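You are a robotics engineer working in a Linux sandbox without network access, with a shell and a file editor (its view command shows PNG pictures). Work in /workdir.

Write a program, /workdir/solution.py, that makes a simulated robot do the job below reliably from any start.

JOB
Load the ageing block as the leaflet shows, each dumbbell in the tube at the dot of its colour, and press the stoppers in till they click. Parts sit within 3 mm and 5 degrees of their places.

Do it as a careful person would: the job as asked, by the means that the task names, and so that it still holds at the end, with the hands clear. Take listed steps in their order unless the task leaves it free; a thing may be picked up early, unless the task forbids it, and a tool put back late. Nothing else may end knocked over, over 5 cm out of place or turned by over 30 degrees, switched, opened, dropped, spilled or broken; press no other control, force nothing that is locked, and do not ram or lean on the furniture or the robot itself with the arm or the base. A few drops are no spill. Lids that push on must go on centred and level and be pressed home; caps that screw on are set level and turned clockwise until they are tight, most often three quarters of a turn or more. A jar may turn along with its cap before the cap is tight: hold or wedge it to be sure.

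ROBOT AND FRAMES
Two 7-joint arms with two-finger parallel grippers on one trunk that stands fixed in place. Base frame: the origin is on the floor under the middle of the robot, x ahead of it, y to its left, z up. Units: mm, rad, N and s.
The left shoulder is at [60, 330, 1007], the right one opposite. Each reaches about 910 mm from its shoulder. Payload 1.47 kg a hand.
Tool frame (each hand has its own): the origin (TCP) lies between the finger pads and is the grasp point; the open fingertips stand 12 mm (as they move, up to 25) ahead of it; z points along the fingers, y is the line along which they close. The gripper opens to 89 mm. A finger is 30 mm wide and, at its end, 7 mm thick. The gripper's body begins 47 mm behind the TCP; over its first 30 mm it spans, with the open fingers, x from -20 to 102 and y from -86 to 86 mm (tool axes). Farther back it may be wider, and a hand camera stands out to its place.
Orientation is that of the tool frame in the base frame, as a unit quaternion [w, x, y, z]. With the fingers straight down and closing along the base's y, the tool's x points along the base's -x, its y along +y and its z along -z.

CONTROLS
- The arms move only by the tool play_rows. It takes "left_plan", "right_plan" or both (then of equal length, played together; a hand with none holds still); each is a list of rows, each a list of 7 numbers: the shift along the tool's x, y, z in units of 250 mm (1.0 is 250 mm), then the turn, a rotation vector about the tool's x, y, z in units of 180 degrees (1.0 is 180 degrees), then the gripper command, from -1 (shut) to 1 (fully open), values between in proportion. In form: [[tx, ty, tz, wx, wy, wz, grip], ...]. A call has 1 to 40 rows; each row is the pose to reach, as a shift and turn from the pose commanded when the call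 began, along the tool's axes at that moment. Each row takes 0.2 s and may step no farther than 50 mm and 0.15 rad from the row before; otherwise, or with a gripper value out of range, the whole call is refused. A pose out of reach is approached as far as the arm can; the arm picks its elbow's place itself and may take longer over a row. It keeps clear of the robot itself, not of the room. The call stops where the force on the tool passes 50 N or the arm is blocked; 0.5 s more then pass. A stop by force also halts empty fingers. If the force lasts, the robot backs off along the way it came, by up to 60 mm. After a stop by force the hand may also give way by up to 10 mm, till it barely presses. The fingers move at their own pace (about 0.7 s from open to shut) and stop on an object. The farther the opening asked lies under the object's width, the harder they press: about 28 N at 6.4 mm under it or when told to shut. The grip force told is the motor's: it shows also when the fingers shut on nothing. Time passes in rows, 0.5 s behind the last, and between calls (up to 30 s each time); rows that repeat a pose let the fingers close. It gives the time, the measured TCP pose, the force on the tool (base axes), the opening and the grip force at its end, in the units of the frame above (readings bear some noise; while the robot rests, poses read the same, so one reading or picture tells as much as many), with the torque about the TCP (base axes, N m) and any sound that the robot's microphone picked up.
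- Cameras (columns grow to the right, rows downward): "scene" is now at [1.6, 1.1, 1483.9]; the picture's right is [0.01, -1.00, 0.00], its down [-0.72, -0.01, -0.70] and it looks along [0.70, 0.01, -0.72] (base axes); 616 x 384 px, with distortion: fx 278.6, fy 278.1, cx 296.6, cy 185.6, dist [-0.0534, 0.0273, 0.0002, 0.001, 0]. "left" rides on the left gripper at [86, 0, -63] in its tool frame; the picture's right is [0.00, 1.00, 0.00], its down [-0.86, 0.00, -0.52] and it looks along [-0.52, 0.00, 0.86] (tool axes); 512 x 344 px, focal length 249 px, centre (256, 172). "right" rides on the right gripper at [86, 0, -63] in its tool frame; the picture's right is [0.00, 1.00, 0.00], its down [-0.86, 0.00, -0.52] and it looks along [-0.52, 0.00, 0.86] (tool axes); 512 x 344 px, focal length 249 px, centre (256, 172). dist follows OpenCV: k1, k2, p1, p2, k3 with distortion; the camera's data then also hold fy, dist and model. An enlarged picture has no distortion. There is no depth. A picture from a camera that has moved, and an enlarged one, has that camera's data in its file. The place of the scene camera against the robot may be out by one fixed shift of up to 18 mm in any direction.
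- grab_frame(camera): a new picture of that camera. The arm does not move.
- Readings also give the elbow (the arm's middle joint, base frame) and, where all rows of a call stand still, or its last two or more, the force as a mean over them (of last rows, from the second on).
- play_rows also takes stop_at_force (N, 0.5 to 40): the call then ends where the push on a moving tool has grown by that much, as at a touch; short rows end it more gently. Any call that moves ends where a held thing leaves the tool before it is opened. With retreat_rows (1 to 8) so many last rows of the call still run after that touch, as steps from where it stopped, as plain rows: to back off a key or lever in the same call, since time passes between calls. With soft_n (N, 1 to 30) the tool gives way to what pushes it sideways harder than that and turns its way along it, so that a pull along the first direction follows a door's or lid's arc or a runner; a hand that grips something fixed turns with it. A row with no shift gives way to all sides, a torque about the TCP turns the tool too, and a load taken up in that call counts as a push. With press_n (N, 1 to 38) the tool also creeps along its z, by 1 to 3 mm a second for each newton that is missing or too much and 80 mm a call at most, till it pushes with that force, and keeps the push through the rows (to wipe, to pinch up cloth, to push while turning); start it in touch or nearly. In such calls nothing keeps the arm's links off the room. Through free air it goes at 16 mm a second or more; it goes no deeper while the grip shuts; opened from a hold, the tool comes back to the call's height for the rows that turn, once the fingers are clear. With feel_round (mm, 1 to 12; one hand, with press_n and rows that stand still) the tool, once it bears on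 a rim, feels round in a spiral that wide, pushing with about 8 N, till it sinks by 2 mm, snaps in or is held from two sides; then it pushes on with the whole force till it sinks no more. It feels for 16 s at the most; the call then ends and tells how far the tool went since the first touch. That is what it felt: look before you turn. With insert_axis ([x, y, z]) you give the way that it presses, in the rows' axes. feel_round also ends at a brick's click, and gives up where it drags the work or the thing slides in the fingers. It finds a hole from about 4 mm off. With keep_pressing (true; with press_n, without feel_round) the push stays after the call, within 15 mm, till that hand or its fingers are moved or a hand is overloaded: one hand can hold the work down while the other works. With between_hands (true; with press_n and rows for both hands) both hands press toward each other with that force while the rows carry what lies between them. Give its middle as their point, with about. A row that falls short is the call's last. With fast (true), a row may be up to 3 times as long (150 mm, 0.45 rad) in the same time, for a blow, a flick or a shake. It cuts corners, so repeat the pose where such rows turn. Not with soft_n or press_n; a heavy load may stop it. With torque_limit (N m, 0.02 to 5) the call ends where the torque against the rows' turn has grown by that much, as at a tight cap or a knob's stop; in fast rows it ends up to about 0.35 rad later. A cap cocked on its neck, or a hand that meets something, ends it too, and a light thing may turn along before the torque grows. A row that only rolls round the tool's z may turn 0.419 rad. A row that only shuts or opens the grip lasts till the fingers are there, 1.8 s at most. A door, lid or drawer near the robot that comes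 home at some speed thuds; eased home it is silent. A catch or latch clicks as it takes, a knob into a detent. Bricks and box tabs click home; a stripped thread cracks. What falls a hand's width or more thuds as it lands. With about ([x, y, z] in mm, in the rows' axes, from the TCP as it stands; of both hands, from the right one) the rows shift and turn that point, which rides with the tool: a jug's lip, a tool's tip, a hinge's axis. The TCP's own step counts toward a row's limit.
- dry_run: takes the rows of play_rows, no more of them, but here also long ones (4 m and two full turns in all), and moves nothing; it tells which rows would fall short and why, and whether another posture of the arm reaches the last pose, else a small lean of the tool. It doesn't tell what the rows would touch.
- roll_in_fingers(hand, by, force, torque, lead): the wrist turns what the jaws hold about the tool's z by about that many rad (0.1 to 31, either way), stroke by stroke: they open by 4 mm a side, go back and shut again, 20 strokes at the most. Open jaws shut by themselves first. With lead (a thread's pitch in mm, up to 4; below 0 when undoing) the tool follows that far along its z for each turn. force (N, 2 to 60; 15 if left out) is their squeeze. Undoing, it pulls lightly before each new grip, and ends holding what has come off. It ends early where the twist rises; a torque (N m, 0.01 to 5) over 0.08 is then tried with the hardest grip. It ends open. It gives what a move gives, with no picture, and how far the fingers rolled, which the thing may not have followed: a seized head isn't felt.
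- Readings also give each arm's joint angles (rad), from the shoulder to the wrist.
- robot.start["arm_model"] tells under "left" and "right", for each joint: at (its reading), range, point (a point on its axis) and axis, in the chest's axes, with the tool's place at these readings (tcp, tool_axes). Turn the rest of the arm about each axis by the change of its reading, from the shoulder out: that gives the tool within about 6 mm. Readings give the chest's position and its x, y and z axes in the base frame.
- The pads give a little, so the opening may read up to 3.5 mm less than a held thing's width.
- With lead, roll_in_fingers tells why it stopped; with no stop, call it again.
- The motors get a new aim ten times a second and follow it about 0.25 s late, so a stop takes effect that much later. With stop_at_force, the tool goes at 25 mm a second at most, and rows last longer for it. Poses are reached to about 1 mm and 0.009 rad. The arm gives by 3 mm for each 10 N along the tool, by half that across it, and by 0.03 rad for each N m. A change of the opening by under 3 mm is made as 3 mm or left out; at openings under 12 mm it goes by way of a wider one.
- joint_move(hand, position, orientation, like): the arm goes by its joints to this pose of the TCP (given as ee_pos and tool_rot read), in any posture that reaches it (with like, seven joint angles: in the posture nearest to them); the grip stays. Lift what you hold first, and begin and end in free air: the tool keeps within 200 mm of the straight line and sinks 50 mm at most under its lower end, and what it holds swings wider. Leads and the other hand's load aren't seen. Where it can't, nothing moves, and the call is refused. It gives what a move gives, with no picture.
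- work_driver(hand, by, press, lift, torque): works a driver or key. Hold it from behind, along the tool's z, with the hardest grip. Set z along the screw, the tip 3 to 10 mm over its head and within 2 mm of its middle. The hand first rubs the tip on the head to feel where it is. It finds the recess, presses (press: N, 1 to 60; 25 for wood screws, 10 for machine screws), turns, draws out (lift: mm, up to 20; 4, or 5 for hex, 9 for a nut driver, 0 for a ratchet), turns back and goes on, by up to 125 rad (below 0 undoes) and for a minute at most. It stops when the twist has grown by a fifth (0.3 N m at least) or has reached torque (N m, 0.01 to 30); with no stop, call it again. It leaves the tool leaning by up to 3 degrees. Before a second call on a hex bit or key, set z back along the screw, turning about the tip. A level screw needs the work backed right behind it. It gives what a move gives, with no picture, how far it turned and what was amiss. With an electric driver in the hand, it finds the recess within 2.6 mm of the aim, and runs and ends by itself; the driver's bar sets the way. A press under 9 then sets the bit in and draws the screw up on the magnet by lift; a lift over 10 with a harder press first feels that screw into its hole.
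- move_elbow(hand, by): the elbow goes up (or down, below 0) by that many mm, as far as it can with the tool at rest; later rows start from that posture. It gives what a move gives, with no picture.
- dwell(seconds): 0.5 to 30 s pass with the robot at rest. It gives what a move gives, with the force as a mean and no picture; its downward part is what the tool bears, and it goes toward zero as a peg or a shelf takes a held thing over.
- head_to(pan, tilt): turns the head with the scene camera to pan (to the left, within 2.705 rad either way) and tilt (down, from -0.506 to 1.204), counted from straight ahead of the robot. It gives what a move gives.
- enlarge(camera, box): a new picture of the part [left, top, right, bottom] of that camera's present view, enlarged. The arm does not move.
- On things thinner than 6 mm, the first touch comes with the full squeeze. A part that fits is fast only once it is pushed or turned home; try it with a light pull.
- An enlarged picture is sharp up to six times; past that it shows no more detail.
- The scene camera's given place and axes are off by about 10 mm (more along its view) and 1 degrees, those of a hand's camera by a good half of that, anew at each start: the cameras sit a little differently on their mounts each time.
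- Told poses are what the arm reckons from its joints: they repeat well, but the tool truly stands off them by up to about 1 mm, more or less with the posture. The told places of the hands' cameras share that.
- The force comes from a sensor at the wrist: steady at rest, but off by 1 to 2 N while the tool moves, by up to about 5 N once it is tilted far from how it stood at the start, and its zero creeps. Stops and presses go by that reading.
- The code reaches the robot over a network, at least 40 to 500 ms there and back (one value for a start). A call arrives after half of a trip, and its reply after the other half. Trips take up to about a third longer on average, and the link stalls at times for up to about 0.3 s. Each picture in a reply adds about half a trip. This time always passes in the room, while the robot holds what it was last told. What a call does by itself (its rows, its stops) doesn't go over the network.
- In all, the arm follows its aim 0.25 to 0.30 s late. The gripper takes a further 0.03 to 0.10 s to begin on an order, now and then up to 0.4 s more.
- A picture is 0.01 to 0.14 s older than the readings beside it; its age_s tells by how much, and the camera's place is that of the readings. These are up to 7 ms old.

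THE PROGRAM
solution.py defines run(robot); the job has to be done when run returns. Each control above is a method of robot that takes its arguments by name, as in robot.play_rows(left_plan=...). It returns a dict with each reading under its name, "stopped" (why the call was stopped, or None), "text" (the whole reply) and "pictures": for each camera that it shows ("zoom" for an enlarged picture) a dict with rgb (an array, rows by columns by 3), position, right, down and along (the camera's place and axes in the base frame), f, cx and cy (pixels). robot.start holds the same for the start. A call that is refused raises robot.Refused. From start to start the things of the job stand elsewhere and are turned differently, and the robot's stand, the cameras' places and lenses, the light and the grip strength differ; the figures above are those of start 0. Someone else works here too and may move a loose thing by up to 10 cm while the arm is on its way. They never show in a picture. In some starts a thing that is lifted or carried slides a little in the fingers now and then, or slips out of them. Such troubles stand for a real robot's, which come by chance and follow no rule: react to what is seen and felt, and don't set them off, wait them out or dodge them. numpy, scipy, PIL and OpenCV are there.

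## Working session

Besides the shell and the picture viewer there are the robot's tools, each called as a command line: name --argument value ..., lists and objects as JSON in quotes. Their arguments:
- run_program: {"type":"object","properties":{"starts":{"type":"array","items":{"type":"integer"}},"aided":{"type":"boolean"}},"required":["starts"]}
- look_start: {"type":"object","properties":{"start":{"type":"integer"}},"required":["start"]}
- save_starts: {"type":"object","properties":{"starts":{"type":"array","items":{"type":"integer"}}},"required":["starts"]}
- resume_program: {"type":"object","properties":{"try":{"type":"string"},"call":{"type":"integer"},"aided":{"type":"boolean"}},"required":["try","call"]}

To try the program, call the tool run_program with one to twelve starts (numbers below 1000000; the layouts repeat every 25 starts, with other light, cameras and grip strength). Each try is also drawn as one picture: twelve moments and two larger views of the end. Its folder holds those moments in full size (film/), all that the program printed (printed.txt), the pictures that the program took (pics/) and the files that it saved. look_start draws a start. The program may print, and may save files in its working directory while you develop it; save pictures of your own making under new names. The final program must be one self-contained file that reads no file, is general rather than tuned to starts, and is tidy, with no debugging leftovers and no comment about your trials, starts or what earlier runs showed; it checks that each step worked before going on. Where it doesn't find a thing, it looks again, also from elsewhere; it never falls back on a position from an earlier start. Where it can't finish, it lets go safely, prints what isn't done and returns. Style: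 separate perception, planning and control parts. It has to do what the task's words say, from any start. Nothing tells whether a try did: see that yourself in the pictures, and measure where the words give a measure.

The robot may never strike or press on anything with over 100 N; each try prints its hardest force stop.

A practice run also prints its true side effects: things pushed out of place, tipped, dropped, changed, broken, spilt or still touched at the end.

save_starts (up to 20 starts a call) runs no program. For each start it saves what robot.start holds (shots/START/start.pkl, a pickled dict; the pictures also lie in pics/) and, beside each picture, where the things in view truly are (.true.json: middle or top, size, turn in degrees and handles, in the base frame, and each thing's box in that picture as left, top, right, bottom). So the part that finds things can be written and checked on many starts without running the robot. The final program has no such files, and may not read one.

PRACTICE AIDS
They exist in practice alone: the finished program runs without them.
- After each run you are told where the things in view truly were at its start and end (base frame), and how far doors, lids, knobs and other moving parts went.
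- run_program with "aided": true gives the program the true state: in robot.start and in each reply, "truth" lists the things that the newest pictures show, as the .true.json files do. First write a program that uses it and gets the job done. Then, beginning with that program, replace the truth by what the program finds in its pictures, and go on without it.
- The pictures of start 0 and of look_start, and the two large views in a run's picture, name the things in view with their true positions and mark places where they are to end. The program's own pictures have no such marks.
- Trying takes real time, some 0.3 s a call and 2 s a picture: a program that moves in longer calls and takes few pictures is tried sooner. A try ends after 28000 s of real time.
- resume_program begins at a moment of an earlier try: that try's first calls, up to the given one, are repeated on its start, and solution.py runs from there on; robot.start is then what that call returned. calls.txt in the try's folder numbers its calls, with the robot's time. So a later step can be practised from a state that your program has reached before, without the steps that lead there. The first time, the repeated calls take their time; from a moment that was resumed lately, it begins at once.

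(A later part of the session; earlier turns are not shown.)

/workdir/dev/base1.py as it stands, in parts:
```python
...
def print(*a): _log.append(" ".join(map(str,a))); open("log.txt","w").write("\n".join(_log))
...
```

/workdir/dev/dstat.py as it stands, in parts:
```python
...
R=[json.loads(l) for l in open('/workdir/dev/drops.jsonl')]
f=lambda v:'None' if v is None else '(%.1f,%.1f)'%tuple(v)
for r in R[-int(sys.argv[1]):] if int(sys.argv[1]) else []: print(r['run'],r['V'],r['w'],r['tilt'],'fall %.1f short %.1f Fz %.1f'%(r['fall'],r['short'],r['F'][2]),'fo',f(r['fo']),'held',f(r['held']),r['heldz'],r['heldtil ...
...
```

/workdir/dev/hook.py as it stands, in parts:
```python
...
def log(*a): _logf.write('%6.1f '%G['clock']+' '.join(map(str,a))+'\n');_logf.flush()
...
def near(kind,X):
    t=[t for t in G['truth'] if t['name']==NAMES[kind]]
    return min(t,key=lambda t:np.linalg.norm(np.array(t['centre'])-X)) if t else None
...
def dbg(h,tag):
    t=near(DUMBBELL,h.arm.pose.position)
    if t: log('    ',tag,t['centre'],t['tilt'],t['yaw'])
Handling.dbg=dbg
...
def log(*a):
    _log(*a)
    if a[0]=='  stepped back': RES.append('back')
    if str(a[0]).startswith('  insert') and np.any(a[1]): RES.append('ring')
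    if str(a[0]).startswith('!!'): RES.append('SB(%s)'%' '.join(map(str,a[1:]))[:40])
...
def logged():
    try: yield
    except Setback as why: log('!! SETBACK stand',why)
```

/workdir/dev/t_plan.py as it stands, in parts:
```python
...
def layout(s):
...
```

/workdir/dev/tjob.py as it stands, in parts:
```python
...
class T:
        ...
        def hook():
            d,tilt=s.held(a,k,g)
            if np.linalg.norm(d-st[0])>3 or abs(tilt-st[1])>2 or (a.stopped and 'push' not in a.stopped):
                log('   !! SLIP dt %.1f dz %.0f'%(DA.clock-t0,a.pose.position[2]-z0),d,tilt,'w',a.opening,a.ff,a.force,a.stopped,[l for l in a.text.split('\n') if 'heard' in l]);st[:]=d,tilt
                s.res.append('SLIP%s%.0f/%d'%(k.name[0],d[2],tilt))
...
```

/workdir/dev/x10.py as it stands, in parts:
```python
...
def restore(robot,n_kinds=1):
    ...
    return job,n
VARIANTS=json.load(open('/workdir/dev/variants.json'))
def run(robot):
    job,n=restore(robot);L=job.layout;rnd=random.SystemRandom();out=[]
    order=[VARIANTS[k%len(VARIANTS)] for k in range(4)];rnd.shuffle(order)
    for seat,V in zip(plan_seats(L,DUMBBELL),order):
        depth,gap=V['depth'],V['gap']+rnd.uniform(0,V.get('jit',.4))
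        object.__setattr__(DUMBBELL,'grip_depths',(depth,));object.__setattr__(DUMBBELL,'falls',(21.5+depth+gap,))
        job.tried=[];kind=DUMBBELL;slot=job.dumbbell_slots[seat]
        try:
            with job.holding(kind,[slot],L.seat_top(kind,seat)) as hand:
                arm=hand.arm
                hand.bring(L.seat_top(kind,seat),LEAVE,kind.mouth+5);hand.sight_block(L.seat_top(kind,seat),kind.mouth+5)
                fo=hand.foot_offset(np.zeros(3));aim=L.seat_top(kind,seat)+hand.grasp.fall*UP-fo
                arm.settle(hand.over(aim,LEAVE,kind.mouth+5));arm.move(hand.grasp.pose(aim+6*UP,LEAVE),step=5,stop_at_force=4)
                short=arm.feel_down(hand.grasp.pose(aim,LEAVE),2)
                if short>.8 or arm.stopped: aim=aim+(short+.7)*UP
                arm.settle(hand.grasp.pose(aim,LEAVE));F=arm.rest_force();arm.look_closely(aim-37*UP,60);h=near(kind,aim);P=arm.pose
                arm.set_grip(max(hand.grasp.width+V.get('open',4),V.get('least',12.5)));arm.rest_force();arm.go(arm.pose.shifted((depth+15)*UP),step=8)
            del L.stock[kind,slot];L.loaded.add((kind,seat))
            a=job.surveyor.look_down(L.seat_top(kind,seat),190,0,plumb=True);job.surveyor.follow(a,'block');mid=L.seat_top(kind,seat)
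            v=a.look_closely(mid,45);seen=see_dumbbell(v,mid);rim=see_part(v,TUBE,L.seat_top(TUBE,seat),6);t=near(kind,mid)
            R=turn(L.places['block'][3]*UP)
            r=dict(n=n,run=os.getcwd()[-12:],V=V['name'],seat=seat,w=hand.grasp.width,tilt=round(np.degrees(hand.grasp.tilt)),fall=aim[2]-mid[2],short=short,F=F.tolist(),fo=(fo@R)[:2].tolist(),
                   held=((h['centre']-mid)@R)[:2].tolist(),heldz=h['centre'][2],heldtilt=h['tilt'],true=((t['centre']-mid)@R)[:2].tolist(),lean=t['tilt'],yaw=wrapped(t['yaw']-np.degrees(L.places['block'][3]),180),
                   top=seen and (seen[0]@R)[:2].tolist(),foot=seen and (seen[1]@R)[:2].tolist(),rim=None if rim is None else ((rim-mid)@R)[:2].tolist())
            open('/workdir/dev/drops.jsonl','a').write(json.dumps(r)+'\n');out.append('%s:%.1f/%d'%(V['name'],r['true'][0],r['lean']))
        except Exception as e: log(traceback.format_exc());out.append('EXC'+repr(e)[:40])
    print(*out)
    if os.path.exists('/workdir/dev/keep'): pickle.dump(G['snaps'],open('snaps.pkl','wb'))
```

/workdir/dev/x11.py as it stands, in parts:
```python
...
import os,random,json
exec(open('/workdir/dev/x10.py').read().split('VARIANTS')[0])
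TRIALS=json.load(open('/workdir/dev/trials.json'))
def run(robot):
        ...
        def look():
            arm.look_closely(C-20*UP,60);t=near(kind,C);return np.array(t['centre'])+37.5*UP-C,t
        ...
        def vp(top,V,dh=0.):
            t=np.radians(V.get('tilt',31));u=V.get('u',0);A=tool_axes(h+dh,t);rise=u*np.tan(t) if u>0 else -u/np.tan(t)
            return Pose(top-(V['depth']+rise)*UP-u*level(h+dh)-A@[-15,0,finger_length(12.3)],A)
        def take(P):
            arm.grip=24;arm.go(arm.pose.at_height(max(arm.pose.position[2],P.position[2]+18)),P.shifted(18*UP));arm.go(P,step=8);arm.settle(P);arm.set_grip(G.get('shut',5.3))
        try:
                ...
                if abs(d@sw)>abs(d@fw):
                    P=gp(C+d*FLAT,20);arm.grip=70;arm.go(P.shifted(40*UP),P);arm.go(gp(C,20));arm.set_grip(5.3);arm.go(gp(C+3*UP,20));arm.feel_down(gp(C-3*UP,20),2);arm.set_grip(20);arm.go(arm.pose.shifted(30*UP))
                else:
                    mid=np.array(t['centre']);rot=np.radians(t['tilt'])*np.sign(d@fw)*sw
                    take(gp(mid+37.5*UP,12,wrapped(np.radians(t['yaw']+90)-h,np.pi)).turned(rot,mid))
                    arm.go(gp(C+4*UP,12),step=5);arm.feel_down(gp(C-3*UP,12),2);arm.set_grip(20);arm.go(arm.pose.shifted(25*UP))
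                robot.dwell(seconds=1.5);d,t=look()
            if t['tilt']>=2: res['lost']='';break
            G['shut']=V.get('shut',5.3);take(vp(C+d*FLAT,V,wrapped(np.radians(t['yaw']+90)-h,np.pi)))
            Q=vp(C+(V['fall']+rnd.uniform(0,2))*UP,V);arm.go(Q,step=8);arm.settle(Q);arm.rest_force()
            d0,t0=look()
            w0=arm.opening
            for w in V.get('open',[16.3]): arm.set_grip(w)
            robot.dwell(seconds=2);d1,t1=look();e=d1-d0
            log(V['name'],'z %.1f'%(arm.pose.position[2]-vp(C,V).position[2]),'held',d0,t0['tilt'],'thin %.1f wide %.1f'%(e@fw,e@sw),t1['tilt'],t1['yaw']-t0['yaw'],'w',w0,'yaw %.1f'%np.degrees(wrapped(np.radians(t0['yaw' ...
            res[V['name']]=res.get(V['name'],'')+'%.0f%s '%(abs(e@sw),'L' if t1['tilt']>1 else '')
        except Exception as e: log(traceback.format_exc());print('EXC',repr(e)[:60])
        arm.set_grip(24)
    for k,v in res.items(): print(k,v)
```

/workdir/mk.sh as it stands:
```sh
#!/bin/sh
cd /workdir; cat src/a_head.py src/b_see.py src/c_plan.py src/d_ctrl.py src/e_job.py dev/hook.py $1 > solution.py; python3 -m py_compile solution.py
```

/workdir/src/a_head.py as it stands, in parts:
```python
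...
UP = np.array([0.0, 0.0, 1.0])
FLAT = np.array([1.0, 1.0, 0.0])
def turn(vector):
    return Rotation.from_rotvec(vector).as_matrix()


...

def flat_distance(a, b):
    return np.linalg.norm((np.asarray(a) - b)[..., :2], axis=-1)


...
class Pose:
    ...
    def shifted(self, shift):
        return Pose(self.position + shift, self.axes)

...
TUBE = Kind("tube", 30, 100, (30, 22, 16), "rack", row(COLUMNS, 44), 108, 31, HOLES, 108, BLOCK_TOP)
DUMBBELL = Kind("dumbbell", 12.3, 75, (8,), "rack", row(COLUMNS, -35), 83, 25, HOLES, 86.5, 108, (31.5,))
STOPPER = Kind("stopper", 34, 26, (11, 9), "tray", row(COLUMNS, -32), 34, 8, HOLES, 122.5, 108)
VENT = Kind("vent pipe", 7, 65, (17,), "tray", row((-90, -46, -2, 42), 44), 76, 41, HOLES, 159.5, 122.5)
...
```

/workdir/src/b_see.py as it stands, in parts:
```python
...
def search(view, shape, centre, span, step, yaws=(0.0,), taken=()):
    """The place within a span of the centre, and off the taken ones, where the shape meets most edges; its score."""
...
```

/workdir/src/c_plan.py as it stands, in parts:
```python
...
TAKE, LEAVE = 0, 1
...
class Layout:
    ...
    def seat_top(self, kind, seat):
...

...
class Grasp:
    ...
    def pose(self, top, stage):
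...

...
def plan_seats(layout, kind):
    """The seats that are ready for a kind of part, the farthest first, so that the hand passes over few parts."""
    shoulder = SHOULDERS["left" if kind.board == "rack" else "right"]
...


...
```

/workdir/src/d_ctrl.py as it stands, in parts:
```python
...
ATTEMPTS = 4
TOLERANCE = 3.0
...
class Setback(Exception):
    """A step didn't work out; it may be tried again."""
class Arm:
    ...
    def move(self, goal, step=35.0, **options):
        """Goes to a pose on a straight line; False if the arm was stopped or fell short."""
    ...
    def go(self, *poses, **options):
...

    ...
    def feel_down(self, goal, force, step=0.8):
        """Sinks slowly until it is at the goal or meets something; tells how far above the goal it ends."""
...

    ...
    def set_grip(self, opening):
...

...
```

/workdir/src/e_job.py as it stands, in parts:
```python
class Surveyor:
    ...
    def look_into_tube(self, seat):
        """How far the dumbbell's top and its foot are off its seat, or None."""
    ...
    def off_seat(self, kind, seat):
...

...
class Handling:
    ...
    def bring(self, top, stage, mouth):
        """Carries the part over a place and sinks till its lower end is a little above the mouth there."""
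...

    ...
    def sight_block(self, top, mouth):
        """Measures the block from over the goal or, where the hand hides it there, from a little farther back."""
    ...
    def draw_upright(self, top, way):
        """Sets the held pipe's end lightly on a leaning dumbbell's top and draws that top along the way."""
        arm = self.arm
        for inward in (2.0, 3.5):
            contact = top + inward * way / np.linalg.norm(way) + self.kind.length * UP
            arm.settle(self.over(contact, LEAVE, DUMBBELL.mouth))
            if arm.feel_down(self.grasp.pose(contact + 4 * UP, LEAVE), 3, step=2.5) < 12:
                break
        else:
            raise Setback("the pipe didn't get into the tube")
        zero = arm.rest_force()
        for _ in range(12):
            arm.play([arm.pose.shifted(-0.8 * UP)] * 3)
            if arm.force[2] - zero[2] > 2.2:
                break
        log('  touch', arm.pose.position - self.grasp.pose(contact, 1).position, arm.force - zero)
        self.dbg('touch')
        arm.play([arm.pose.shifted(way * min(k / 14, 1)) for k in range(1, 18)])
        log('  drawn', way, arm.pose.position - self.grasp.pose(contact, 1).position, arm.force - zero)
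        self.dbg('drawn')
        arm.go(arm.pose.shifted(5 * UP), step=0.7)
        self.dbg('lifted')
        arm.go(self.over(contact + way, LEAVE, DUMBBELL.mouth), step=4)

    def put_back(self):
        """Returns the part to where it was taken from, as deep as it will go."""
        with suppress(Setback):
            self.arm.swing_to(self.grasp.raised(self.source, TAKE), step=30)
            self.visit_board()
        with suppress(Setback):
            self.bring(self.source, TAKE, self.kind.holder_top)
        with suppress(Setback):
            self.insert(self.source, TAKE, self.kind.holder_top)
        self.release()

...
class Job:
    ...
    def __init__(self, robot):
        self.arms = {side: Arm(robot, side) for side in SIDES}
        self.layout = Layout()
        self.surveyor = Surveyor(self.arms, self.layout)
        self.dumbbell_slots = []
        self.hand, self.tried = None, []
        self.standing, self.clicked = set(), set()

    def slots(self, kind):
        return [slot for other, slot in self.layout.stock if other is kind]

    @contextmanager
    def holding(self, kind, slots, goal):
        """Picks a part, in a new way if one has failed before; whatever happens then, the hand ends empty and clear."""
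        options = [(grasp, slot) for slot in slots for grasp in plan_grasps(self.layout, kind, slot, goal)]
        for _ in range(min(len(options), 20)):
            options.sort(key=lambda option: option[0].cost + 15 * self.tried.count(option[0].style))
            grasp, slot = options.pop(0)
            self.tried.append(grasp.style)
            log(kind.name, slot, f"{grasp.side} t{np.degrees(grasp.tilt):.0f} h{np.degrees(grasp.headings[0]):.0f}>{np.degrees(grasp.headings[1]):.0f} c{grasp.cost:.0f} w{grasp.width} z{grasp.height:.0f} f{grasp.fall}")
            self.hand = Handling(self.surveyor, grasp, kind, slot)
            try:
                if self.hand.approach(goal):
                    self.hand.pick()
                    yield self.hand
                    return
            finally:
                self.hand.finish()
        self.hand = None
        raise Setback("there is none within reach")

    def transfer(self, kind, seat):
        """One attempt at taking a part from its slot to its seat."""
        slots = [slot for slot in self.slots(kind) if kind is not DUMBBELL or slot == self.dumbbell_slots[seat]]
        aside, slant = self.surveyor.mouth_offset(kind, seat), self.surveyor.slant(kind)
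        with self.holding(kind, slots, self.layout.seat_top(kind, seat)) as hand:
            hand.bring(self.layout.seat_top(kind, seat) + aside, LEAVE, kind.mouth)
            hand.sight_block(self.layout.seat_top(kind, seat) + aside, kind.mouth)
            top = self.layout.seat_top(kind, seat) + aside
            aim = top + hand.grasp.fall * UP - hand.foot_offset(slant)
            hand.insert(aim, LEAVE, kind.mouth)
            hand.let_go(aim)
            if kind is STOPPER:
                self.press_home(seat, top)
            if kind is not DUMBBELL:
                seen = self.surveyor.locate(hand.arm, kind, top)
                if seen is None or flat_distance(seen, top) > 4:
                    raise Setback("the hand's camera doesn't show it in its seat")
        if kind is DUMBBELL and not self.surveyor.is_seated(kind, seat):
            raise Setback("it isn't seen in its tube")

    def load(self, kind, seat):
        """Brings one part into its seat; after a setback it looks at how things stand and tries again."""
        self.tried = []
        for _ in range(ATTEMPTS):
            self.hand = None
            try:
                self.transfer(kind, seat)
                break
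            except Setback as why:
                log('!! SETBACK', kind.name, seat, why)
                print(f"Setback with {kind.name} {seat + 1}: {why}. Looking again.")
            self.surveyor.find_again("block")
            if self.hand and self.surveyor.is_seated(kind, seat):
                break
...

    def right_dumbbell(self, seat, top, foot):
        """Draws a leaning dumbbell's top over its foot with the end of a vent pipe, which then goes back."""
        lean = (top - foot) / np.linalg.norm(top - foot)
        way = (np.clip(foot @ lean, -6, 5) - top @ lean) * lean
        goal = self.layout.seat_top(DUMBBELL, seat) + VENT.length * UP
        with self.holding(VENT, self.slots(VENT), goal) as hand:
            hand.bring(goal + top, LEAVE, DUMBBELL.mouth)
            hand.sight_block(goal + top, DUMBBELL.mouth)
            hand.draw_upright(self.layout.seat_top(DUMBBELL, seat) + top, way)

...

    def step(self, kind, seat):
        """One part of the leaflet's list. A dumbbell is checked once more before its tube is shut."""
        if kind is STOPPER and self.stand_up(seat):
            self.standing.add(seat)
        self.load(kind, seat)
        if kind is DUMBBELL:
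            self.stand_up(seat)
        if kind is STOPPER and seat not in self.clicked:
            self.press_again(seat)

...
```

resume_program --try "runs/034_start111" --call 89 --aided true

```text
start 111: the program ran to its end; ended at 396 s after 277 calls; force stops 0; side effects: none; picture: runs/055_start111/film.png
truly, at the start (base frame, mm): ageing block middle [666.0, 151.0, 855.0], turned -161.0 degrees; ageing tube middle [739.0, 478.0, 888.0], turned -90.0 degrees; small dumbbell middle [661.0, 369.0, 875.0], turned -90.0 degrees; vent pipe middle [732.0, -134.0, 873.0], turned -97.0 degrees; ageing tube middle [739.0, 424.0, 888.0], turned -90.0 degrees; small dumbbell middle [660.0, 477.0, 875.0], turned -90.0 degrees; vent pipe middle [727.0, -178.0, 873.0], turned -97.0 degrees; ageing tube middle [740.0, 370.0, 888.0], turned -90.0 degrees; small dumbbell middle [661.0, 315.0, 875.0], turned -90.0 degrees; vent pipe middle [721.0, -222.0, 873.0], turned -97.0 degrees; ageing tube middle [740.0, 316.0, 888.0], turned -90.0 degrees; small dumbbell middle [660.0, 423.0, 875.0], turned -90.0 degrees; vent pipe middle [715.0, -265.0, 873.0], turned -97.0 degrees; dial thermometer middle [709.0, -310.0, 875.0], turned -97.0 degrees; stopper middle [656.0, -133.0, 851.0], turned -97.0 degrees; stopper middle [649.0, -187.0, 851.0], turned -97.0 degrees
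truly, at the end (base frame, mm): ageing block middle [666.0, 151.0, 855.0], turned -161.0 degrees; ageing tube middle [739.0, 478.0, 888.0], turned -90.0 degrees; small dumbbell middle [661.0, 369.0, 875.0], turned -90.0 degrees; vent pipe middle [732.0, -134.0, 873.0], turned -97.0 degrees; ageing tube middle [739.0, 424.0, 888.0], turned -90.0 degrees; small dumbbell middle [660.0, 477.0, 875.0], turned -90.0 degrees; vent pipe middle [727.0, -178.0, 873.0], turned -97.0 degrees; ageing tube middle [740.0, 370.0, 888.0], turned -90.0 degrees; small dumbbell middle [656.0, 139.0, 875.0], turned -148.0 degrees; vent pipe middle [721.0, -222.0, 873.0], turned -97.0 degrees; ageing tube middle [740.0, 316.0, 888.0], turned -90.0 degrees; small dumbbell middle [660.0, 423.0, 875.0], turned -90.0 degrees; vent pipe middle [715.0, -265.0, 873.0], turned -97.0 degrees; dial thermometer middle [709.0, -310.0, 875.0], turned -97.0 degrees; stopper middle [656.0, -133.0, 851.0], turned -97.0 degrees; stopper middle [649.0, -187.0, 851.0], turned -97.0 degrees
EXC Setback('stopped in row 1 (left hand): the held thing left t
base 0 0 1 
u+4 4 3 0 
u-3 0 0 0 
t3 0 1L
```

```bash
cd /workdir && tail -32 runs/055_start111/log.txt | cut -c1-150 | grep -v "^  *\(File\|\^\|raise\|arm\|Q=\)"
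```

```text
 120.0 dumbbell 3 left t31 h0>-71 c9 w12.3 z1033 f31.5
 126.7   track rack [-0.47 -1.29  0.   -0.  ] 0.84/0.84 0.78
 129.8   locate dumbbell [0.12 0.42 0.  ] 1.00 1.00
 148.6   held insert [ 0.7  -0.1  -0.38] 1 w 12.5
 163.9   insert [0. 0. 0.] 0.2 [-0.2  0.   0.7]
 180.2 base z 13.7 held [-1.35 -0.   14.52] 1 thin 0.0 wide 0.0 0 0.0 w 12.5 yaw -0.2
 197.3 u+4 z 13.7 held [ 0.65 -1.   13.52] 1 thin -0.4 wide -4.1 0 -2.0 w 12.5 yaw -0.2
 213.9 u-3 z 12.1 held [ 1.65 -0.   11.52] 0 thin 0.9 wide -0.3 0 0.0 w 12.5 yaw -0.2
 230.9 t3 z 13.5 held [ 1.65 -1.   -0.48] 0 thin 0.0 wide 0.0 0 0.0 w 5.3 yaw -0.2
 248.8 base z 12.6 held [-0.35 -0.   12.52] 2 thin 0.0 wide 0.0 0 1.0 w 12.5 yaw -0.2
 266.0 u+4 z 13.3 held [ 0.65 -0.   12.52] 1 thin 0.0 wide 3.2 0 2.0 w 12.5 yaw -0.2
 282.3 u-3 z 13.7 held [ 0.65  1.   13.52] 1 thin 0.9 wide -0.3 0 0.0 w 12.5 yaw 0.8
 297.3 t3 z 13.5 held [ 0.65 -0.   14.52] 0 thin -13.0 wide -0.8 20 0.0 w 12.5 yaw -0.2
 297.3    erect [-4.35 12.   -1.48] 20 -161.0
 314.0    erect [-4.35 12.   -1.48] 21 -158.0
 345.7 base z 13.1 held [-0.35 -0.   13.52] 1 thin -0.3 wide -0.9 0 0.0 w 12.5 yaw -0.2
 362.8 u+4 z 14.3 held [ 0.65 -1.   14.52] 1 thin 0.0 wide 0.0 0 0.0 w 12.5 yaw -0.2
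 380.0 u-3 z 13.1 held [ 0.65 -1.   12.52] 1 thin 0.9 wide -0.3 0 1.0 w 12.5 yaw -0.2
 393.1    STOPPED stopped in row 1 (left hand): the held thing left the tool; the commanded pose is now the measured one [667.9 139.  947.9] [0.175, 0
 393.1 Traceback (most recent call last):
                                                               ~~~~~~~~~~^^^
    self.go(pose)
    ~~~~~~~^^^^^^
<run_path>.Setback: stopped in row 1 (left hand): the held thing left the tool; the commanded pose is now the measured one
```

```bash
cd /workdir; python - <<'E'
import json
V=[dict(name='d%d'%d,depth=d,fall=21+d) for d in (12,16,20)]+[dict(name='d8u-3',depth=8,fall=34,u=-3)]
json.dump(V*32,open('dev/trials.json','w'))
E
sed -i 's/max(arm.pose.position\[2\],P.position\[2\]+18)),P.shifted(18\*UP))/max(arm.pose.position[2],P.position[2]+28)),P.shifted(28*UP))/' dev/x11.py; ./mk.sh dev/x11.py
```

```text
(no output)
```

resume_program --try "runs/034_start111" --call 89 --aided true

```text
start 111: the program ran to its end; ended at 3747 s after 3534 calls; force stops 0; side effects: none; picture: runs/056_start111/film.png
truly, at the start (base frame, mm): ageing block middle [666.0, 151.0, 855.0], turned -161.0 degrees; ageing tube middle [739.0, 478.0, 888.0], turned -90.0 degrees; small dumbbell middle [661.0, 369.0, 875.0], turned -90.0 degrees; vent pipe middle [732.0, -134.0, 873.0], turned -97.0 degrees; ageing tube middle [739.0, 424.0, 888.0], turned -90.0 degrees; small dumbbell middle [660.0, 477.0, 875.0], turned -90.0 degrees; vent pipe middle [727.0, -178.0, 873.0], turned -97.0 degrees; ageing tube middle [740.0, 370.0, 888.0], turned -90.0 degrees; small dumbbell middle [661.0, 315.0, 875.0], turned -90.0 degrees; vent pipe middle [721.0, -222.0, 873.0], turned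 -97.0 degrees; ageing tube middle [740.0, 316.0, 888.0], turned -90.0 degrees; small dumbbell middle [660.0, 423.0, 875.0], turned -90.0 degrees; vent pipe middle [715.0, -265.0, 873.0], turned -97.0 degrees; dial thermometer middle [709.0, -310.0, 875.0], turned -97.0 degrees; stopper middle [656.0, -133.0, 851.0], turned -97.0 degrees; stopper middle [649.0, -187.0, 851.0], turned -97.0 degrees
truly, at the end (base frame, mm): ageing block middle [666.0, 151.0, 855.0], turned -161.0 degrees; ageing tube middle [739.0, 478.0, 888.0], turned -90.0 degrees; small dumbbell middle [661.0, 369.0, 875.0], turned -90.0 degrees; vent pipe middle [732.0, -134.0, 873.0], turned -97.0 degrees; ageing tube middle [739.0, 424.0, 888.0], turned -90.0 degrees; small dumbbell middle [660.0, 477.0, 875.0], turned -90.0 degrees; vent pipe middle [727.0, -178.0, 873.0], turned -97.0 degrees; ageing tube middle [740.0, 370.0, 888.0], turned -90.0 degrees; small dumbbell middle [667.0, 140.0, 875.0], turned -158.0 degrees; vent pipe middle [721.0, -222.0, 873.0], turned -97.0 degrees; ageing tube middle [740.0, 316.0, 888.0], turned -90.0 degrees; small dumbbell middle [660.0, 423.0, 875.0], turned -90.0 degrees; vent pipe middle [715.0, -265.0, 873.0], turned -97.0 degrees; dial thermometer middle [709.0, -310.0, 875.0], turned -97.0 degrees; stopper middle [656.0, -133.0, 851.0], turned -97.0 degrees; stopper middle [649.0, -187.0, 851.0], turned -97.0 degrees
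d12 1 0L 12L 2L 0L 0 13L 10L 12L 1 0 0L 1 1 1L 0 0 0 0 13L 1 1 0 0 0 2 0 0L 1 0L 11L 0L 
d16 1L 2 0L 0 2 0L 0L 0 1 1 0 13L 0 12L 0L 12L 0 1L 0 1 0 0 0 0 1 0 1 1 1L 0 1L 1 
d20 1 0L 1L 0 0L 0 0L 0 0L 0L 1 0L 1L 0 0 1 1L 1L 12L 0 0 0 1 0 0 0 1 0L 0 0 1L 1 
d8u-3 11L 2L 1L 0L 0 0 0 0 1 0L 0L 0 0L 0L 1L 0 0 1L 11L 1 0L 0 11L 11L 0L 12L 0 0 0 1 0L 1
```

```bash
cd /workdir; python - <<'E'
import re,numpy as np,collections
rows=[]
for l in open('runs/056_start111/log.txt'):
    m=re.match(r"\s*(\S+) (\S+) z (\S+) held \[(.*?)\] (\d+) thin (\S+) wide (\S+) (\d+) (\S+) w (\S+) yaw (\S+)",l)
    if m: rows.append((float(m[1]),m[2],float(m[3]),np.array(m[4].split(),float),int(m[5]),float(m[6]),float(m[7]),int(m[8]),float(m[10]),float(m[11])))
h=np.radians(-71);fw=np.array([np.cos(h),np.sin(h),0]);sw=np.array([-np.sin(h),np.cos(h),0])
for r in rows:
    if abs(r[6])>2: print(r[0],r[1],'z',r[2],'held %.1f %.1f'%(r[3]@fw,r[3]@sw),'tilt',r[4],'->',r[5],r[6],r[7],'yaw',r[9])
for k in (0,1,2):
    Q=[r for r in rows if r[4]==k];print('held tilt',k,len(Q),'kick',sum(abs(r[6])>2 for r in Q),'thin lean',sum(abs(r[5])>5 for r in Q))
print(collections.Counter((round(r[3]@sw),abs(r[6])>2) for r in rows))
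for n in ('d12','d16','d20','d8u-3'): print(n,' '.join('%.1f%s'%(r[2],'K' if abs(r[6])>2 else 'L' if r[7]>5 else '') for r in sorted((r for r in rows if r[1]==n),key=lambda r:r[2])))
E
```

```text
266.5 d8u-3 z 34.2 held -0.1 -0.3 tilt 1 -> 1.4 -11.1 17 yaw -0.2
376.4 d8u-3 z 33.8 held -0.1 -0.3 tilt 1 -> -12.0 2.1 22 yaw -0.2
427.7 d12 z 32.2 held -0.7 0.9 tilt 0 -> -0.2 11.7 17 yaw 0.8
561.0 d12 z 33.9 held -0.1 -0.3 tilt 0 -> -12.9 2.4 21 yaw 0.8
948.6 d12 z 33.9 held 0.2 0.6 tilt 1 -> -0.2 -12.6 19 yaw -0.2
1063.7 d12 z 34.4 held 0.2 0.6 tilt 1 -> 3.6 10.4 18 yaw 0.8
1164.8 d12 z 33.4 held -1.1 -0.0 tilt 1 -> 3.3 -11.7 17 yaw -0.2
1552.8 d16 z 38.6 held -0.1 -0.3 tilt 1 -> 0.2 12.6 16 yaw 0.8
1765.4 d16 z 39.3 held -0.1 -0.3 tilt 1 -> 0.2 -11.7 18 yaw -0.2
2032.8 d16 z 38.0 held 0.2 0.6 tilt 0 -> 1.1 -12.0 17 yaw -0.2
2404.3 d20 z 42.3 held 0.2 0.6 tilt 1 -> 1.1 -12.0 17 yaw 0.8
2449.3 d8u-3 z 34.6 held 0.8 -0.7 tilt 1 -> 0.5 -10.8 17 yaw 0.8
2477.8 d12 z 32.7 held -0.7 0.9 tilt 1 -> -0.2 -12.6 19 yaw -0.2
2809.7 d8u-3 z 34.8 held 0.2 0.6 tilt 1 -> 0.8 11.4 15 yaw -0.2
2893.0 d8u-3 z 35.2 held -0.1 -0.3 tilt 1 -> 2.4 -11.4 17 yaw -0.2
3056.1 d8u-3 z 34.6 held -0.1 -0.3 tilt 1 -> 1.1 -12.0 15 yaw -0.2
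3472.3 d12 z 34.1 held -0.1 -0.3 tilt 0 -> -0.8 -11.4 18 yaw -0.2
held tilt 0 43 kick 4 thin lean 15
held tilt 1 85 kick 13 thin lean 23
held tilt 2 0 kick 0 thin lean 0
Counter({(0, False): 51, (1, False): 50, (0, True): 9, (-1, False): 8, (1, True): 7, (2, False): 2, (-1, True): 1})
d12 32.2K 32.7L 32.7K 32.9 33.0 33.1 33.2 33.3 33.4K 33.4 33.4 33.6 33.6L 33.9K 33.9K 33.9 34.1L 34.1K 34.2 34.2 34.3 34.3 34.4K 34.4L 34.4 34.5L 34.7L 34.8 34.9 34.9 34.9L 35.2
d16 36.6 37.0 37.1L 37.1 37.2 37.5 37.5L 37.7L 37.7 37.8 37.8 38.0K 38.0 38.0 38.1 38.2 38.2 38.4L 38.4L 38.4 38.4L 38.5L 38.5 38.5 38.6K 38.6 38.8 39.0 39.0L 39.1 39.2 39.3K
d20 40.8 40.9 40.9L 41.0L 41.1L 41.2 41.3L 41.4L 41.4 41.6 41.7 41.8L 41.9 42.0 42.0L 42.0 42.0 42.0 42.1L 42.2 42.2L 42.3 42.3K 42.3 42.4 42.5 42.6 42.7 43.0 43.2L 43.5 43.7
d8u-3 33.8K 33.9 34.0 34.2K 34.3L 34.4 34.5L 34.5 34.6K 34.6K 34.8 34.8K 34.9 34.9L 34.9L 34.9L 35.0L 35.1 35.1 35.2L 35.2K 35.3 35.3 35.4L 35.4 35.7L 35.7 35.8 35.8L 35.8 35.9L 35.9
```

```bash
cd /workdir && python - <<'E'
import json
V=[dict(name='d8low',depth=8,fall=11),dict(name='two11.6',depth=8,fall=30.5,open=[11.6,16.3]),dict(name='two12.1',depth=8,fall=30.5,open=[12.1,16.3])]
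json.dump(V*32,open('dev/trials.json','w'))
s=open('dev/x11.py').read()
s=s.replace("arm.set_grip(w)\n","arm.set_grip(w);log('    grip',w,arm.opening,[l for l in arm.text.split('\\n') if 'left_finger' in l])\n")
open('dev/x11.py','w').write(s)
E
./mk.sh dev/x11.py
```

```text
(no output)
```

resume_program --try "runs/034_start111" --call 89 --aided true

```text
start 111: the program ran to its end; ended at 1485 s after 1338 calls; force stops 0; side effects: none; picture: runs/057_start111/film.png
truly, at the start (base frame, mm): ageing block middle [666.0, 151.0, 855.0], turned -161.0 degrees; ageing tube middle [739.0, 478.0, 888.0], turned -90.0 degrees; small dumbbell middle [661.0, 369.0, 875.0], turned -90.0 degrees; vent pipe middle [732.0, -134.0, 873.0], turned -97.0 degrees; ageing tube middle [739.0, 424.0, 888.0], turned -90.0 degrees; small dumbbell middle [660.0, 477.0, 875.0], turned -90.0 degrees; vent pipe middle [727.0, -178.0, 873.0], turned -97.0 degrees; ageing tube middle [740.0, 370.0, 888.0], turned -90.0 degrees; small dumbbell middle [661.0, 315.0, 875.0], turned -90.0 degrees; vent pipe middle [721.0, -222.0, 873.0], turned -97.0 degrees; ageing tube middle [740.0, 316.0, 888.0], turned -90.0 degrees; small dumbbell middle [660.0, 423.0, 875.0], turned -90.0 degrees; vent pipe middle [715.0, -265.0, 873.0], turned -97.0 degrees; dial thermometer middle [709.0, -310.0, 875.0], turned -97.0 degrees; stopper middle [656.0, -133.0, 851.0], turned -97.0 degrees; stopper middle [649.0, -187.0, 851.0], turned -97.0 degrees
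truly, at the end (base frame, mm): ageing block middle [666.0, 151.0, 855.0], turned -161.0 degrees; ageing tube middle [739.0, 478.0, 888.0], turned -90.0 degrees; small dumbbell middle [661.0, 369.0, 875.0], turned -90.0 degrees; vent pipe middle [732.0, -134.0, 873.0], turned -97.0 degrees; ageing tube middle [739.0, 424.0, 888.0], turned -90.0 degrees; small dumbbell middle [660.0, 477.0, 875.0], turned -90.0 degrees; vent pipe middle [727.0, -178.0, 873.0], turned -97.0 degrees; ageing tube middle [740.0, 370.0, 888.0], turned -90.0 degrees; small dumbbell middle [662.0, 154.0, 873.0], turned -160.0 degrees; vent pipe middle [721.0, -222.0, 873.0], turned -97.0 degrees; ageing tube middle [740.0, 316.0, 888.0], turned -90.0 degrees; small dumbbell middle [660.0, 423.0, 875.0], turned -90.0 degrees; vent pipe middle [715.0, -265.0, 873.0], turned -97.0 degrees; dial thermometer middle [709.0, -310.0, 875.0], turned -97.0 degrees; stopper middle [656.0, -133.0, 851.0], turned -97.0 degrees; stopper middle [649.0, -187.0, 851.0], turned -97.0 degrees
d8low 0 0L 1 1 1 1L 1 1 1 0 0 0 0 0 0 1 1 
two11.6 0 12L 12L 0 0 0 1L 0 2 1 0 0L 0L 0 0 12L 1 
two12.1 0 1 2 2 2L 2 0L 0 1L 12L 0 1L 1L 1 13L 0 0L 
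lost
```

```bash
cd /workdir; grep grip runs/057_start111/log.txt | head -10
```

```text
 183.5     grip 16.3 16.8 ['left_finger_force: 0.1']
 201.1     grip 11.6 11.5 ['left_finger_force: 0.1']
 202.1     grip 16.3 16.8 ['left_finger_force: 0.1']
 219.9     grip 12.1 11.5 ['left_finger_force: 0.1']
 220.9     grip 16.3 16.8 ['left_finger_force: 0.2']
 237.8     grip 16.3 16.8 ['left_finger_force: 0.0']
 286.9     grip 11.6 11.5 ['left_finger_force: 0.0']
 287.7     grip 16.3 16.8 ['left_finger_force: 0.1']
 316.9     grip 12.1 11.5 ['left_finger_force: 0.1']
 317.6     grip 16.3 16.8 ['left_finger_force: 0.1']
```

```bash
cd /workdir && python - <<'E'
import json
V=[dict(name='e%+.1f'%e,depth=8,fall=30.5,e=e) for e in (-1.6,-.6,.6,1.6)]
json.dump(V*16,open('dev/trials.json','w'))
s=open('dev/x11.py').read()
s=s.replace("take(vp(C+d*FLAT,V,","take(vp(C+d*FLAT+V.get('e',0)*sw,V,").replace("'%.0f%s '%(abs(e@sw),","'%.0f%s '%(round(e@sw)+0.,")
s=s.replace("    for k,v in res.items()","    pickle.dump(G['snaps'],open('snaps.pkl','wb'))\n    for k,v in res.items()").replace("            d0,t0=look()","            G['tag']='held'+V['name'];d0,t0=look();G['tag']=''")
open('dev/x11.py','w').write(s)
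E
./mk.sh dev/x11.py; grep erect runs/057_start111/log.txt | tail -8
```

```text
1280.9    erect [11.65  5.    0.52] 17 -160.0
1361.2    erect [  3.65 -11.    -1.48] 18 -161.0
1378.7    erect [  3.65 -11.    -1.48] 19 -160.0
1394.9    erect [  4.65 -11.    -1.48] 18 -161.0
1410.8    erect [-5.35 12.   -1.48] 19 -158.0
1427.2    erect [-4.35 11.   -2.48] 23 -158.0
1444.8    erect [-4.35 12.   -2.48] 22 -157.0
1462.7    erect [-5.35 11.   -2.48] 24 -152.0
```

resume_program --try "runs/034_start111" --call 89 --aided true

```text
start 111: the program ran to its end; ended at 1827 s after 1674 calls; force stops 0; side effects: none; picture: runs/058_start111/film.png
truly, at the start (base frame, mm): ageing block middle [666.0, 151.0, 855.0], turned -161.0 degrees; ageing tube middle [739.0, 478.0, 888.0], turned -90.0 degrees; small dumbbell middle [661.0, 369.0, 875.0], turned -90.0 degrees; vent pipe middle [732.0, -134.0, 873.0], turned -97.0 degrees; ageing tube middle [739.0, 424.0, 888.0], turned -90.0 degrees; small dumbbell middle [660.0, 477.0, 875.0], turned -90.0 degrees; vent pipe middle [727.0, -178.0, 873.0], turned -97.0 degrees; ageing tube middle [740.0, 370.0, 888.0], turned -90.0 degrees; small dumbbell middle [661.0, 315.0, 875.0], turned -90.0 degrees; vent pipe middle [721.0, -222.0, 873.0], turned -97.0 degrees; ageing tube middle [740.0, 316.0, 888.0], turned -90.0 degrees; small dumbbell middle [660.0, 423.0, 875.0], turned -90.0 degrees; vent pipe middle [715.0, -265.0, 873.0], turned -97.0 degrees; dial thermometer middle [709.0, -310.0, 875.0], turned -97.0 degrees; stopper middle [656.0, -133.0, 851.0], turned -97.0 degrees; stopper middle [649.0, -187.0, 851.0], turned -97.0 degrees
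truly, at the end (base frame, mm): ageing block middle [666.0, 151.0, 855.0], turned -161.0 degrees; ageing tube middle [739.0, 478.0, 888.0], turned -90.0 degrees; small dumbbell middle [661.0, 369.0, 875.0], turned -90.0 degrees; vent pipe middle [732.0, -134.0, 873.0], turned -97.0 degrees; ageing tube middle [739.0, 424.0, 888.0], turned -90.0 degrees; small dumbbell middle [660.0, 477.0, 875.0], turned -90.0 degrees; vent pipe middle [727.0, -178.0, 873.0], turned -97.0 degrees; ageing tube middle [740.0, 370.0, 888.0], turned -90.0 degrees; small dumbbell middle [665.0, 142.0, 875.0], turned -161.0 degrees; vent pipe middle [721.0, -222.0, 873.0], turned -97.0 degrees; ageing tube middle [740.0, 316.0, 888.0], turned -90.0 degrees; small dumbbell middle [660.0, 423.0, 875.0], turned -90.0 degrees; vent pipe middle [715.0, -265.0, 873.0], turned -97.0 degrees; dial thermometer middle [709.0, -310.0, 875.0], turned -97.0 degrees; stopper middle [656.0, -133.0, 851.0], turned -97.0 degrees; stopper middle [649.0, -187.0, 851.0], turned -97.0 degrees
e-1.6 2 0 0L 0L 0L 1 0 -1L 0 0 0 0 0 -1L -1L -2L 
e-0.6 -1L 0 0 -1L 0L -12L 1 1 0L 0 1 1L 0L 0 1L 0 
e+0.6 1L -12L -1L 0 0 0L -12L 1 1L 0 0 2 0 1 1 0 
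e+1.6 0 0 0L 0 0 1 2L -1 0L 3 0 1 1 1 0 0
```

```bash
cd /workdir && python - <<'E'
import re,glob,numpy as np
out=[]
for f in sorted(glob.glob('runs/03[3-6]*/log.txt')):
    last={};n={}
    for l in open(f):
        m=re.search(r'looked (\d) \(array\(\[(.*?)\]\), array\(\[(.*?)\]\)\) TRUE \(array\(\[(.*?)\]\), (\d+), (-?\d+)',l)
        if m:
            k=int(m[1]);last[k]=(np.array(m[2].split(','),float),np.array(m[4].split(','),float),int(m[5]),int(m[6]));n[k]=n.get(k,0)+(int(m[5])>3)
    out+=[(f[5:-8],k,*v,n[k]>0) for k,v in last.items()]
for lean in (False,True):
    Q=[o for o in out if o[-1]==lean]
    print('righted' if lean else 'stood',len(Q),'seen',np.round(sorted(np.hypot(*o[2][:2]) for o in Q)[::-1][:14],1),'true',np.round(sorted(np.hypot(*o[3][:2]) for o in Q)[::-1][:14],1),'yaw',sorted(abs(o[5]) for o in Q)[::-1][:14],'tilt',sorted(o[4] for o in Q)[::-1][:5])
E
```

```text
stood 53 seen [2.9 2.8 2.5 2.4 2.1 1.9 1.8 1.8 1.8 1.7 1.6 1.6 1.6 1.5] true [3.3 3.2 2.9 2.8 2.7 2.6 2.6 2.5 2.4 2.3 2.3 2.2 2.  2. ] yaw [4, 3, 3, 2, 2, 1, 1, 1, 1, 1, 1, 1, 1, 1] tilt [0, 0, 0, 0, 0]
righted 35 seen [3.5 2.8 2.7 1.7 1.7 1.6 1.5 1.5 1.5 1.5 1.4 1.4 1.3 1.3] true [5.2 3.3 2.7 2.6 2.6 2.4 2.1 2.  1.9 1.8 1.7 1.6 1.6 1.6] yaw [4, 1, 1, 1, 1, 1, 1, 1, 1, 1, 1, 1, 1, 1] tilt [0, 0, 0, 0, 0]
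```

```bash
cd /workdir && rm -rf src_old3 && cp -r src src_old3 && python - <<'E'
s=open('src/e_job.py').read()
old=s[s.index("    def right_dumbbell(self, seat, top, foot):"):s.index("    def step(self, kind, seat):")]
new='''    @contextmanager
    def pipe_over(self, seat, aside):
        """Holds a vent pipe over a tube, to serve as a tool; it goes back to its slot afterwards."""
        goal = self.layout.seat_top(DUMBBELL, seat) + VENT.length * UP
        with self.holding(VENT, self.slots(VENT), goal) as hand:
            hand.bring(goal + aside, LEAVE, DUMBBELL.mouth)
            hand.sight_block(goal + aside, DUMBBELL.mouth)
            yield hand

    def right_dumbbell(self, seat, top, foot):
        """Draws a leaning dumbbell's top over its foot."""
        lean = unit(top - foot)
        way = (np.clip(foot @ lean, -6, 5) - top @ lean) * lean
        with self.pipe_over(seat, top) as hand:
            hand.draw_upright(self.layout.seat_top(DUMBBELL, seat) + top, way)

    def centre_dumbbell(self, seat, offset):
        """Brings a dumbbell nearer to its place by shifting its tube within the play of the hole."""
        self.shifted.add(seat)
        with self.pipe_over(seat, np.zeros(3)) as hand:
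            hand.lever_tube(self.layout.seat_top(TUBE, seat), unit(offset))

    def stand_up(self, seat):
        """Looks down a tube and puts the dumbbell right if need be; tells whether it then stands in the middle.

        While it falls back the same way, it is drawn a little farther past its foot each time.
        """
        beyond, self.tried = None, []
        for attempts_left in range(2 * ATTEMPTS, -1, -1):
            with logged():
                seen = self.surveyor.look_into_tube(seat)
                if seen is None:
                    return False
                top, foot = seen
                if flat_distance(top, foot) > 1:
                    lean = unit(top - foot)
                    beyond = lean * (0 if beyond is None else np.clip(beyond @ lean - 1.2, -2.4, 2.4))
                    if attempts_left:
                        self.right_dumbbell(seat, top, foot + beyond)
                elif flat_distance(top, 0) > TOLERANCE - 1 and seat not in self.shifted and attempts_left > 2:
                    self.centre_dumbbell(seat, top)
                else:
                    return flat_distance(top, 0) < TOLERANCE
        return False

'''
s=s.replace(old,new)
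s=s.replace("self.standing, self.clicked = set(), set()","self.shifted, self.standing, self.clicked = set(), set(), set()")
s=s.replace("inward * way / np.linalg.norm(way)","inward * unit(way)")
s=s.replace('''    def put_back(self):''','''    def lever_tube(self, mouth, way):
        """Tips a tube along the way with the held pipe. Over the rim of its hole, its foot then slides back."""
        arm, inside = self.arm, self.grasp.pose(mouth + (self.kind.length - 10) * UP, LEAVE)
        if arm.feel_down(inside, 3, step=2.5) > 3:
            raise Setback("the pipe didn't get into the tube")
        arm.go(inside.shifted(7 * way), step=2)
        arm.move(inside.shifted(15.5 * way), step=0.4, stop_at_force=2)
        log('  levered', (arm.pose.position - inside.position) @ way, arm.force, arm.stopped)
        self.dbg('levered')
        arm.go(inside.shifted(5 * way), step=0.3)
        self.dbg('eased')

    def put_back(self):''')
open('src/e_job.py','w').write(s)
s=open('src/a_head.py').read()
s=s.replace('''def flat_distance(a, b):''','''def unit(vector):
    return vector / np.linalg.norm(vector)


def flat_distance(a, b):''')
open('src/a_head.py','w').write(s)
s=open('dev/hook.py').read()
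s=s.replace("""    t=near(DUMBBELL,h.arm.pose.position)
    if t: log('    ',tag,t['centre'],t['tilt'],t['yaw'])""","""    if tag in('levered','eased'): h.arm.look()
    for k in (DUMBBELL,TUBE):
        t=near(k,h.arm.pose.position)
        if t: log('    ',tag,k.name,t['centre'],t['tilt'],t['yaw'])""")
open('dev/hook.py','w').write(s)
E
cat > dev/x12.py <<'E'
# dev: from four dropped dumbbells on: tube shifts, stoppers, pipes
import os
exec(open('/workdir/dev/x10.py').read().split('VARIANTS')[0])
def run(robot):
    job,n=restore(robot,2);L=job.layout;R=turn(L.places['block'][3]*UP)
    def rims(tag):
        o=[job.surveyor.off_seat(TUBE if (STOPPER,k) not in L.loaded else STOPPER,k) for k in range(4)]
        print(tag,*['None' if x is None else '(%.1f,%.1f)'%tuple((x@R)[:2]) for x in o])
    try:
        rims('before')
        for k in range(4): print(k,job.stand_up(k),end='; ')
        rims('shifted')
        for k in plan_seats(L,STOPPER): job.step(STOPPER,k)
        rims('stoppered')
    except Exception as e: log(traceback.format_exc());print('EXC',repr(e)[:80])
    pickle.dump(G['snaps'],open('snaps.pkl','wb'));print(*RES,job.shifted,job.standing,'t=%.0f'%G['clock'])
E
./mk.sh dev/x12.py; tail -1 runs/049_start111/calls.txt;  tail -1 runs/047_start105/calls.txt
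```

```text
419 568.0 s enlarge
413 563.5 s enlarge
```

resume_program --try "runs/049_start111" --call 419 --aided true

```text
start 111: the program ran to its end; ended at 1424 s after 607 calls; force stops 0; side effects: none; picture: runs/059_start111/film.png
truly, at the start (base frame, mm): ageing block middle [666.0, 151.0, 855.0], turned -161.0 degrees; ageing tube middle [739.0, 478.0, 888.0], turned -90.0 degrees; small dumbbell middle [661.0, 369.0, 875.0], turned -90.0 degrees; vent pipe middle [732.0, -134.0, 873.0], turned -97.0 degrees; ageing tube middle [739.0, 424.0, 888.0], turned -90.0 degrees; small dumbbell middle [660.0, 477.0, 875.0], turned -90.0 degrees; vent pipe middle [727.0, -178.0, 873.0], turned -97.0 degrees; ageing tube middle [740.0, 370.0, 888.0], turned -90.0 degrees; small dumbbell middle [661.0, 315.0, 875.0], turned -90.0 degrees; vent pipe middle [721.0, -222.0, 873.0], turned -97.0 degrees; ageing tube middle [740.0, 316.0, 888.0], turned -90.0 degrees; small dumbbell middle [660.0, 423.0, 875.0], turned -90.0 degrees; vent pipe middle [715.0, -265.0, 873.0], turned -97.0 degrees; dial thermometer middle [709.0, -310.0, 875.0], turned -97.0 degrees; stopper middle [656.0, -133.0, 851.0], turned -97.0 degrees; stopper middle [649.0, -187.0, 851.0], turned -97.0 degrees
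truly, at the end (base frame, mm): ageing block middle [666.0, 151.0, 855.0], turned -161.0 degrees; ageing tube middle [620.0, 126.0, 888.0], turned -104.0 degrees; vent pipe middle [734.0, -135.0, 873.0], turned -111.0 degrees; ageing tube middle [667.0, 142.0, 888.0], turned -94.0 degrees; vent pipe middle [727.0, -178.0, 873.0], turned -98.0 degrees; ageing tube middle [713.0, 160.0, 888.0], turned -94.0 degrees; small dumbbell middle [666.0, 143.0, 879.0], turned -161.0 degrees; vent pipe middle [721.0, -222.0, 873.0], turned -98.0 degrees; ageing tube middle [760.0, 176.0, 888.0], turned -97.0 degrees; small dumbbell middle [615.0, 124.0, 879.0], turned -158.0 degrees; vent pipe middle [716.0, -265.0, 873.0], turned -98.0 degrees; dial thermometer middle [710.0, -310.0, 875.0], turned -98.0 degrees; stopper middle [713.0, 160.0, 939.0], turned -73.0 degrees; stopper middle [760.0, 176.0, 939.0], turned -67.0 degrees; stopper middle [667.0, 142.0, 939.0], turned -87.0 degrees; stopper middle [620.0, 126.0, 939.0], turned -77.0 degrees
before (-0.3,-0.4) (-0.5,-0.7) (-0.5,0.6) (0.4,-0.0)
0 True; 1 True; 2 True; 3 False; shifted (1.0,-0.3) (-0.4,-0.6) (-0.6,0.6) (1.5,0.4)
stoppered (0.8,-0.5) (0.1,-0.7) (-0.1,0.4) (-0.5,0.0)
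U0 back ring U0 L6 back U0 L7 U0 U0 U2 U0 back U0 U0 U0 {0, 3} {0, 1, 2} t=1423
```

```bash
cd /workdir; grep -E "looked|levered|eased|SETB|STOPPED|placed" runs/059_start111/log.txt | sed 's/array//g' | cut -c1-170
```

```text
 596.7   looked 0 (([3.22, 0.15, 0.  ]), ([3.22, 0.15, 0.  ])) TRUE (([2.78, 0.89, 0.02]), 0, 1)
 649.6   levered 14.851591953017223 [-2.  -0.3  0.5] None
 649.6      levered dumbbell [764.0, 176.0, 880.0] 3 -159.0
 649.6      levered tube [762.0, 176.0, 889.0] 3 -97.0
 656.9      eased dumbbell [763.0, 176.0, 879.0] 0 -158.0
 656.9      eased tube [760.0, 176.0, 888.0] 0 -97.0
 707.9   looked 0 (([ 2.23, -0.27,  0.  ]), ([ 2.23, -0.27,  0.  ])) TRUE (([1.85, 0.79, 0.02]), 0, 3)
 713.1   looked 1 (([ 4.  , -7.19,  0.  ]), ([1.63, 0.31, 0.  ])) TRUE (([ 2.96, -2.71,  0.02]), 6, 0)
 812.1   looked 1 (([1.26, 0.9 , 0.  ]), ([1.26, 0.9 , 0.  ])) TRUE (([1.03, 1.36, 0.02]), 0, 1)
 817.0   looked 2 (([ 2.88, -8.83,  0.  ]), ([ 0.33, -0.75,  0.  ])) TRUE (([ 1.46, -4.05,  0.02]), 7, 0)
 919.0   looked 2 (([-0.09,  0.  ,  0.  ]), ([-0.09,  0.  ,  0.  ])) TRUE (([-0.61,  1.06,  0.02]), 0, 0)
 924.0   looked 3 (([-5.09, -2.59,  0.  ]), ([-5.09, -2.59,  0.  ])) TRUE (([-6.3 , -2.59,  0.02]), 0, 3)
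 966.4   levered 12.008536977743809 [ 0.2  0.5 -0.5] stopped in row 17 (right hand): the force on the tool changed by as much as was asked; the commanded pose now lies on
 966.4      levered dumbbell [613.0, 123.0, 880.0] 2 -158.0
 966.4      levered tube [618.0, 126.0, 888.0] 2 -104.0
 972.1      eased dumbbell [614.0, 123.0, 880.0] 2 -158.0
 972.1      eased tube [619.0, 126.0, 888.0] 2 -104.0
1012.2   looked 3 (([-4.93, -2.8 ,  0.  ]), ([-4.93, -2.8 ,  0.  ])) TRUE (([-5.34, -2.48,  1.02]), 2, 3)
1039.4   looked 0 (([ 2.42, -0.42,  0.  ]), ([ 2.42, -0.42,  0.  ])) TRUE (([1.67, 0.7 , 0.02]), 0, 3)
1125.0   placed stopper 0 (([-1.09,  0.69, -0.48]), 0, -86)
1130.3   looked 1 (([1.28, 0.82, 0.  ]), ([1.28, 0.82, 0.  ])) TRUE (([1.05, 1.55, 0.02]), 0, 1)
1213.2   placed stopper 1 (([-0.78,  1.57, -0.48]), 0, 88)
1217.9   looked 2 (([-0.16, -0.07,  0.  ]), ([-0.16, -0.07,  0.  ])) TRUE (([-0.63,  1.05,  0.02]), 0, 0)
1301.9   placed stopper 2 None
1314.8   looked 3 (([-4.59, -2.13,  0.  ]), ([-4.59, -2.13,  0.  ])) TRUE (([-5.22, -1.58,  0.02]), 0, 3)
1395.9   placed stopper 3 None
```

```bash
cd /workdir && sed -i 's/arm.move(inside.shifted(15.5 \* way), step=0.4, stop_at_force=2)/arm.move(inside.shifted(15 * way), step=0.4, stop_at_force=4)/' src/e_job.py; for f in runs/0{17,18,19,25,30,31,33,34,35,36}_*/log.txt; do grep -H -B3 -E "held thing left|isn't in the fingers" $f | grep -v "^--" | cut -c6-135 | sed 's/.log.txt//' | grep -v -E "track|SETBACK.*held thing"; done | head -60; ls -d runs/0{13,14,17,18,19,25,30,31,33,34,35,36,38}_* | wc -l
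```

```text
025_start58- 511.0 dumbbell 3 left t31 h12>36 c1 w12.3 z1033
025_start58- 518.0   locate dumbbell [0.18 0.99 0.  ] 1.16 0.90
025_start58: 532.3    STOPPED stopped in row 5 (left hand): the held thing left the tool; the commanded pose is now the me
031_start61- 460.3 dumbbell 2 left t40 h1>-71 c2 w12.3 z1033
031_start61- 471.6   locate dumbbell [-0.02  0.19  0.  ] 1.05 0.96
031_start61: 490.1    STOPPED stopped in row 4 (left hand): the held thing left the tool; the commanded pose is now the me
65grep: runs/030_*/log.txt: No such file or directory
```

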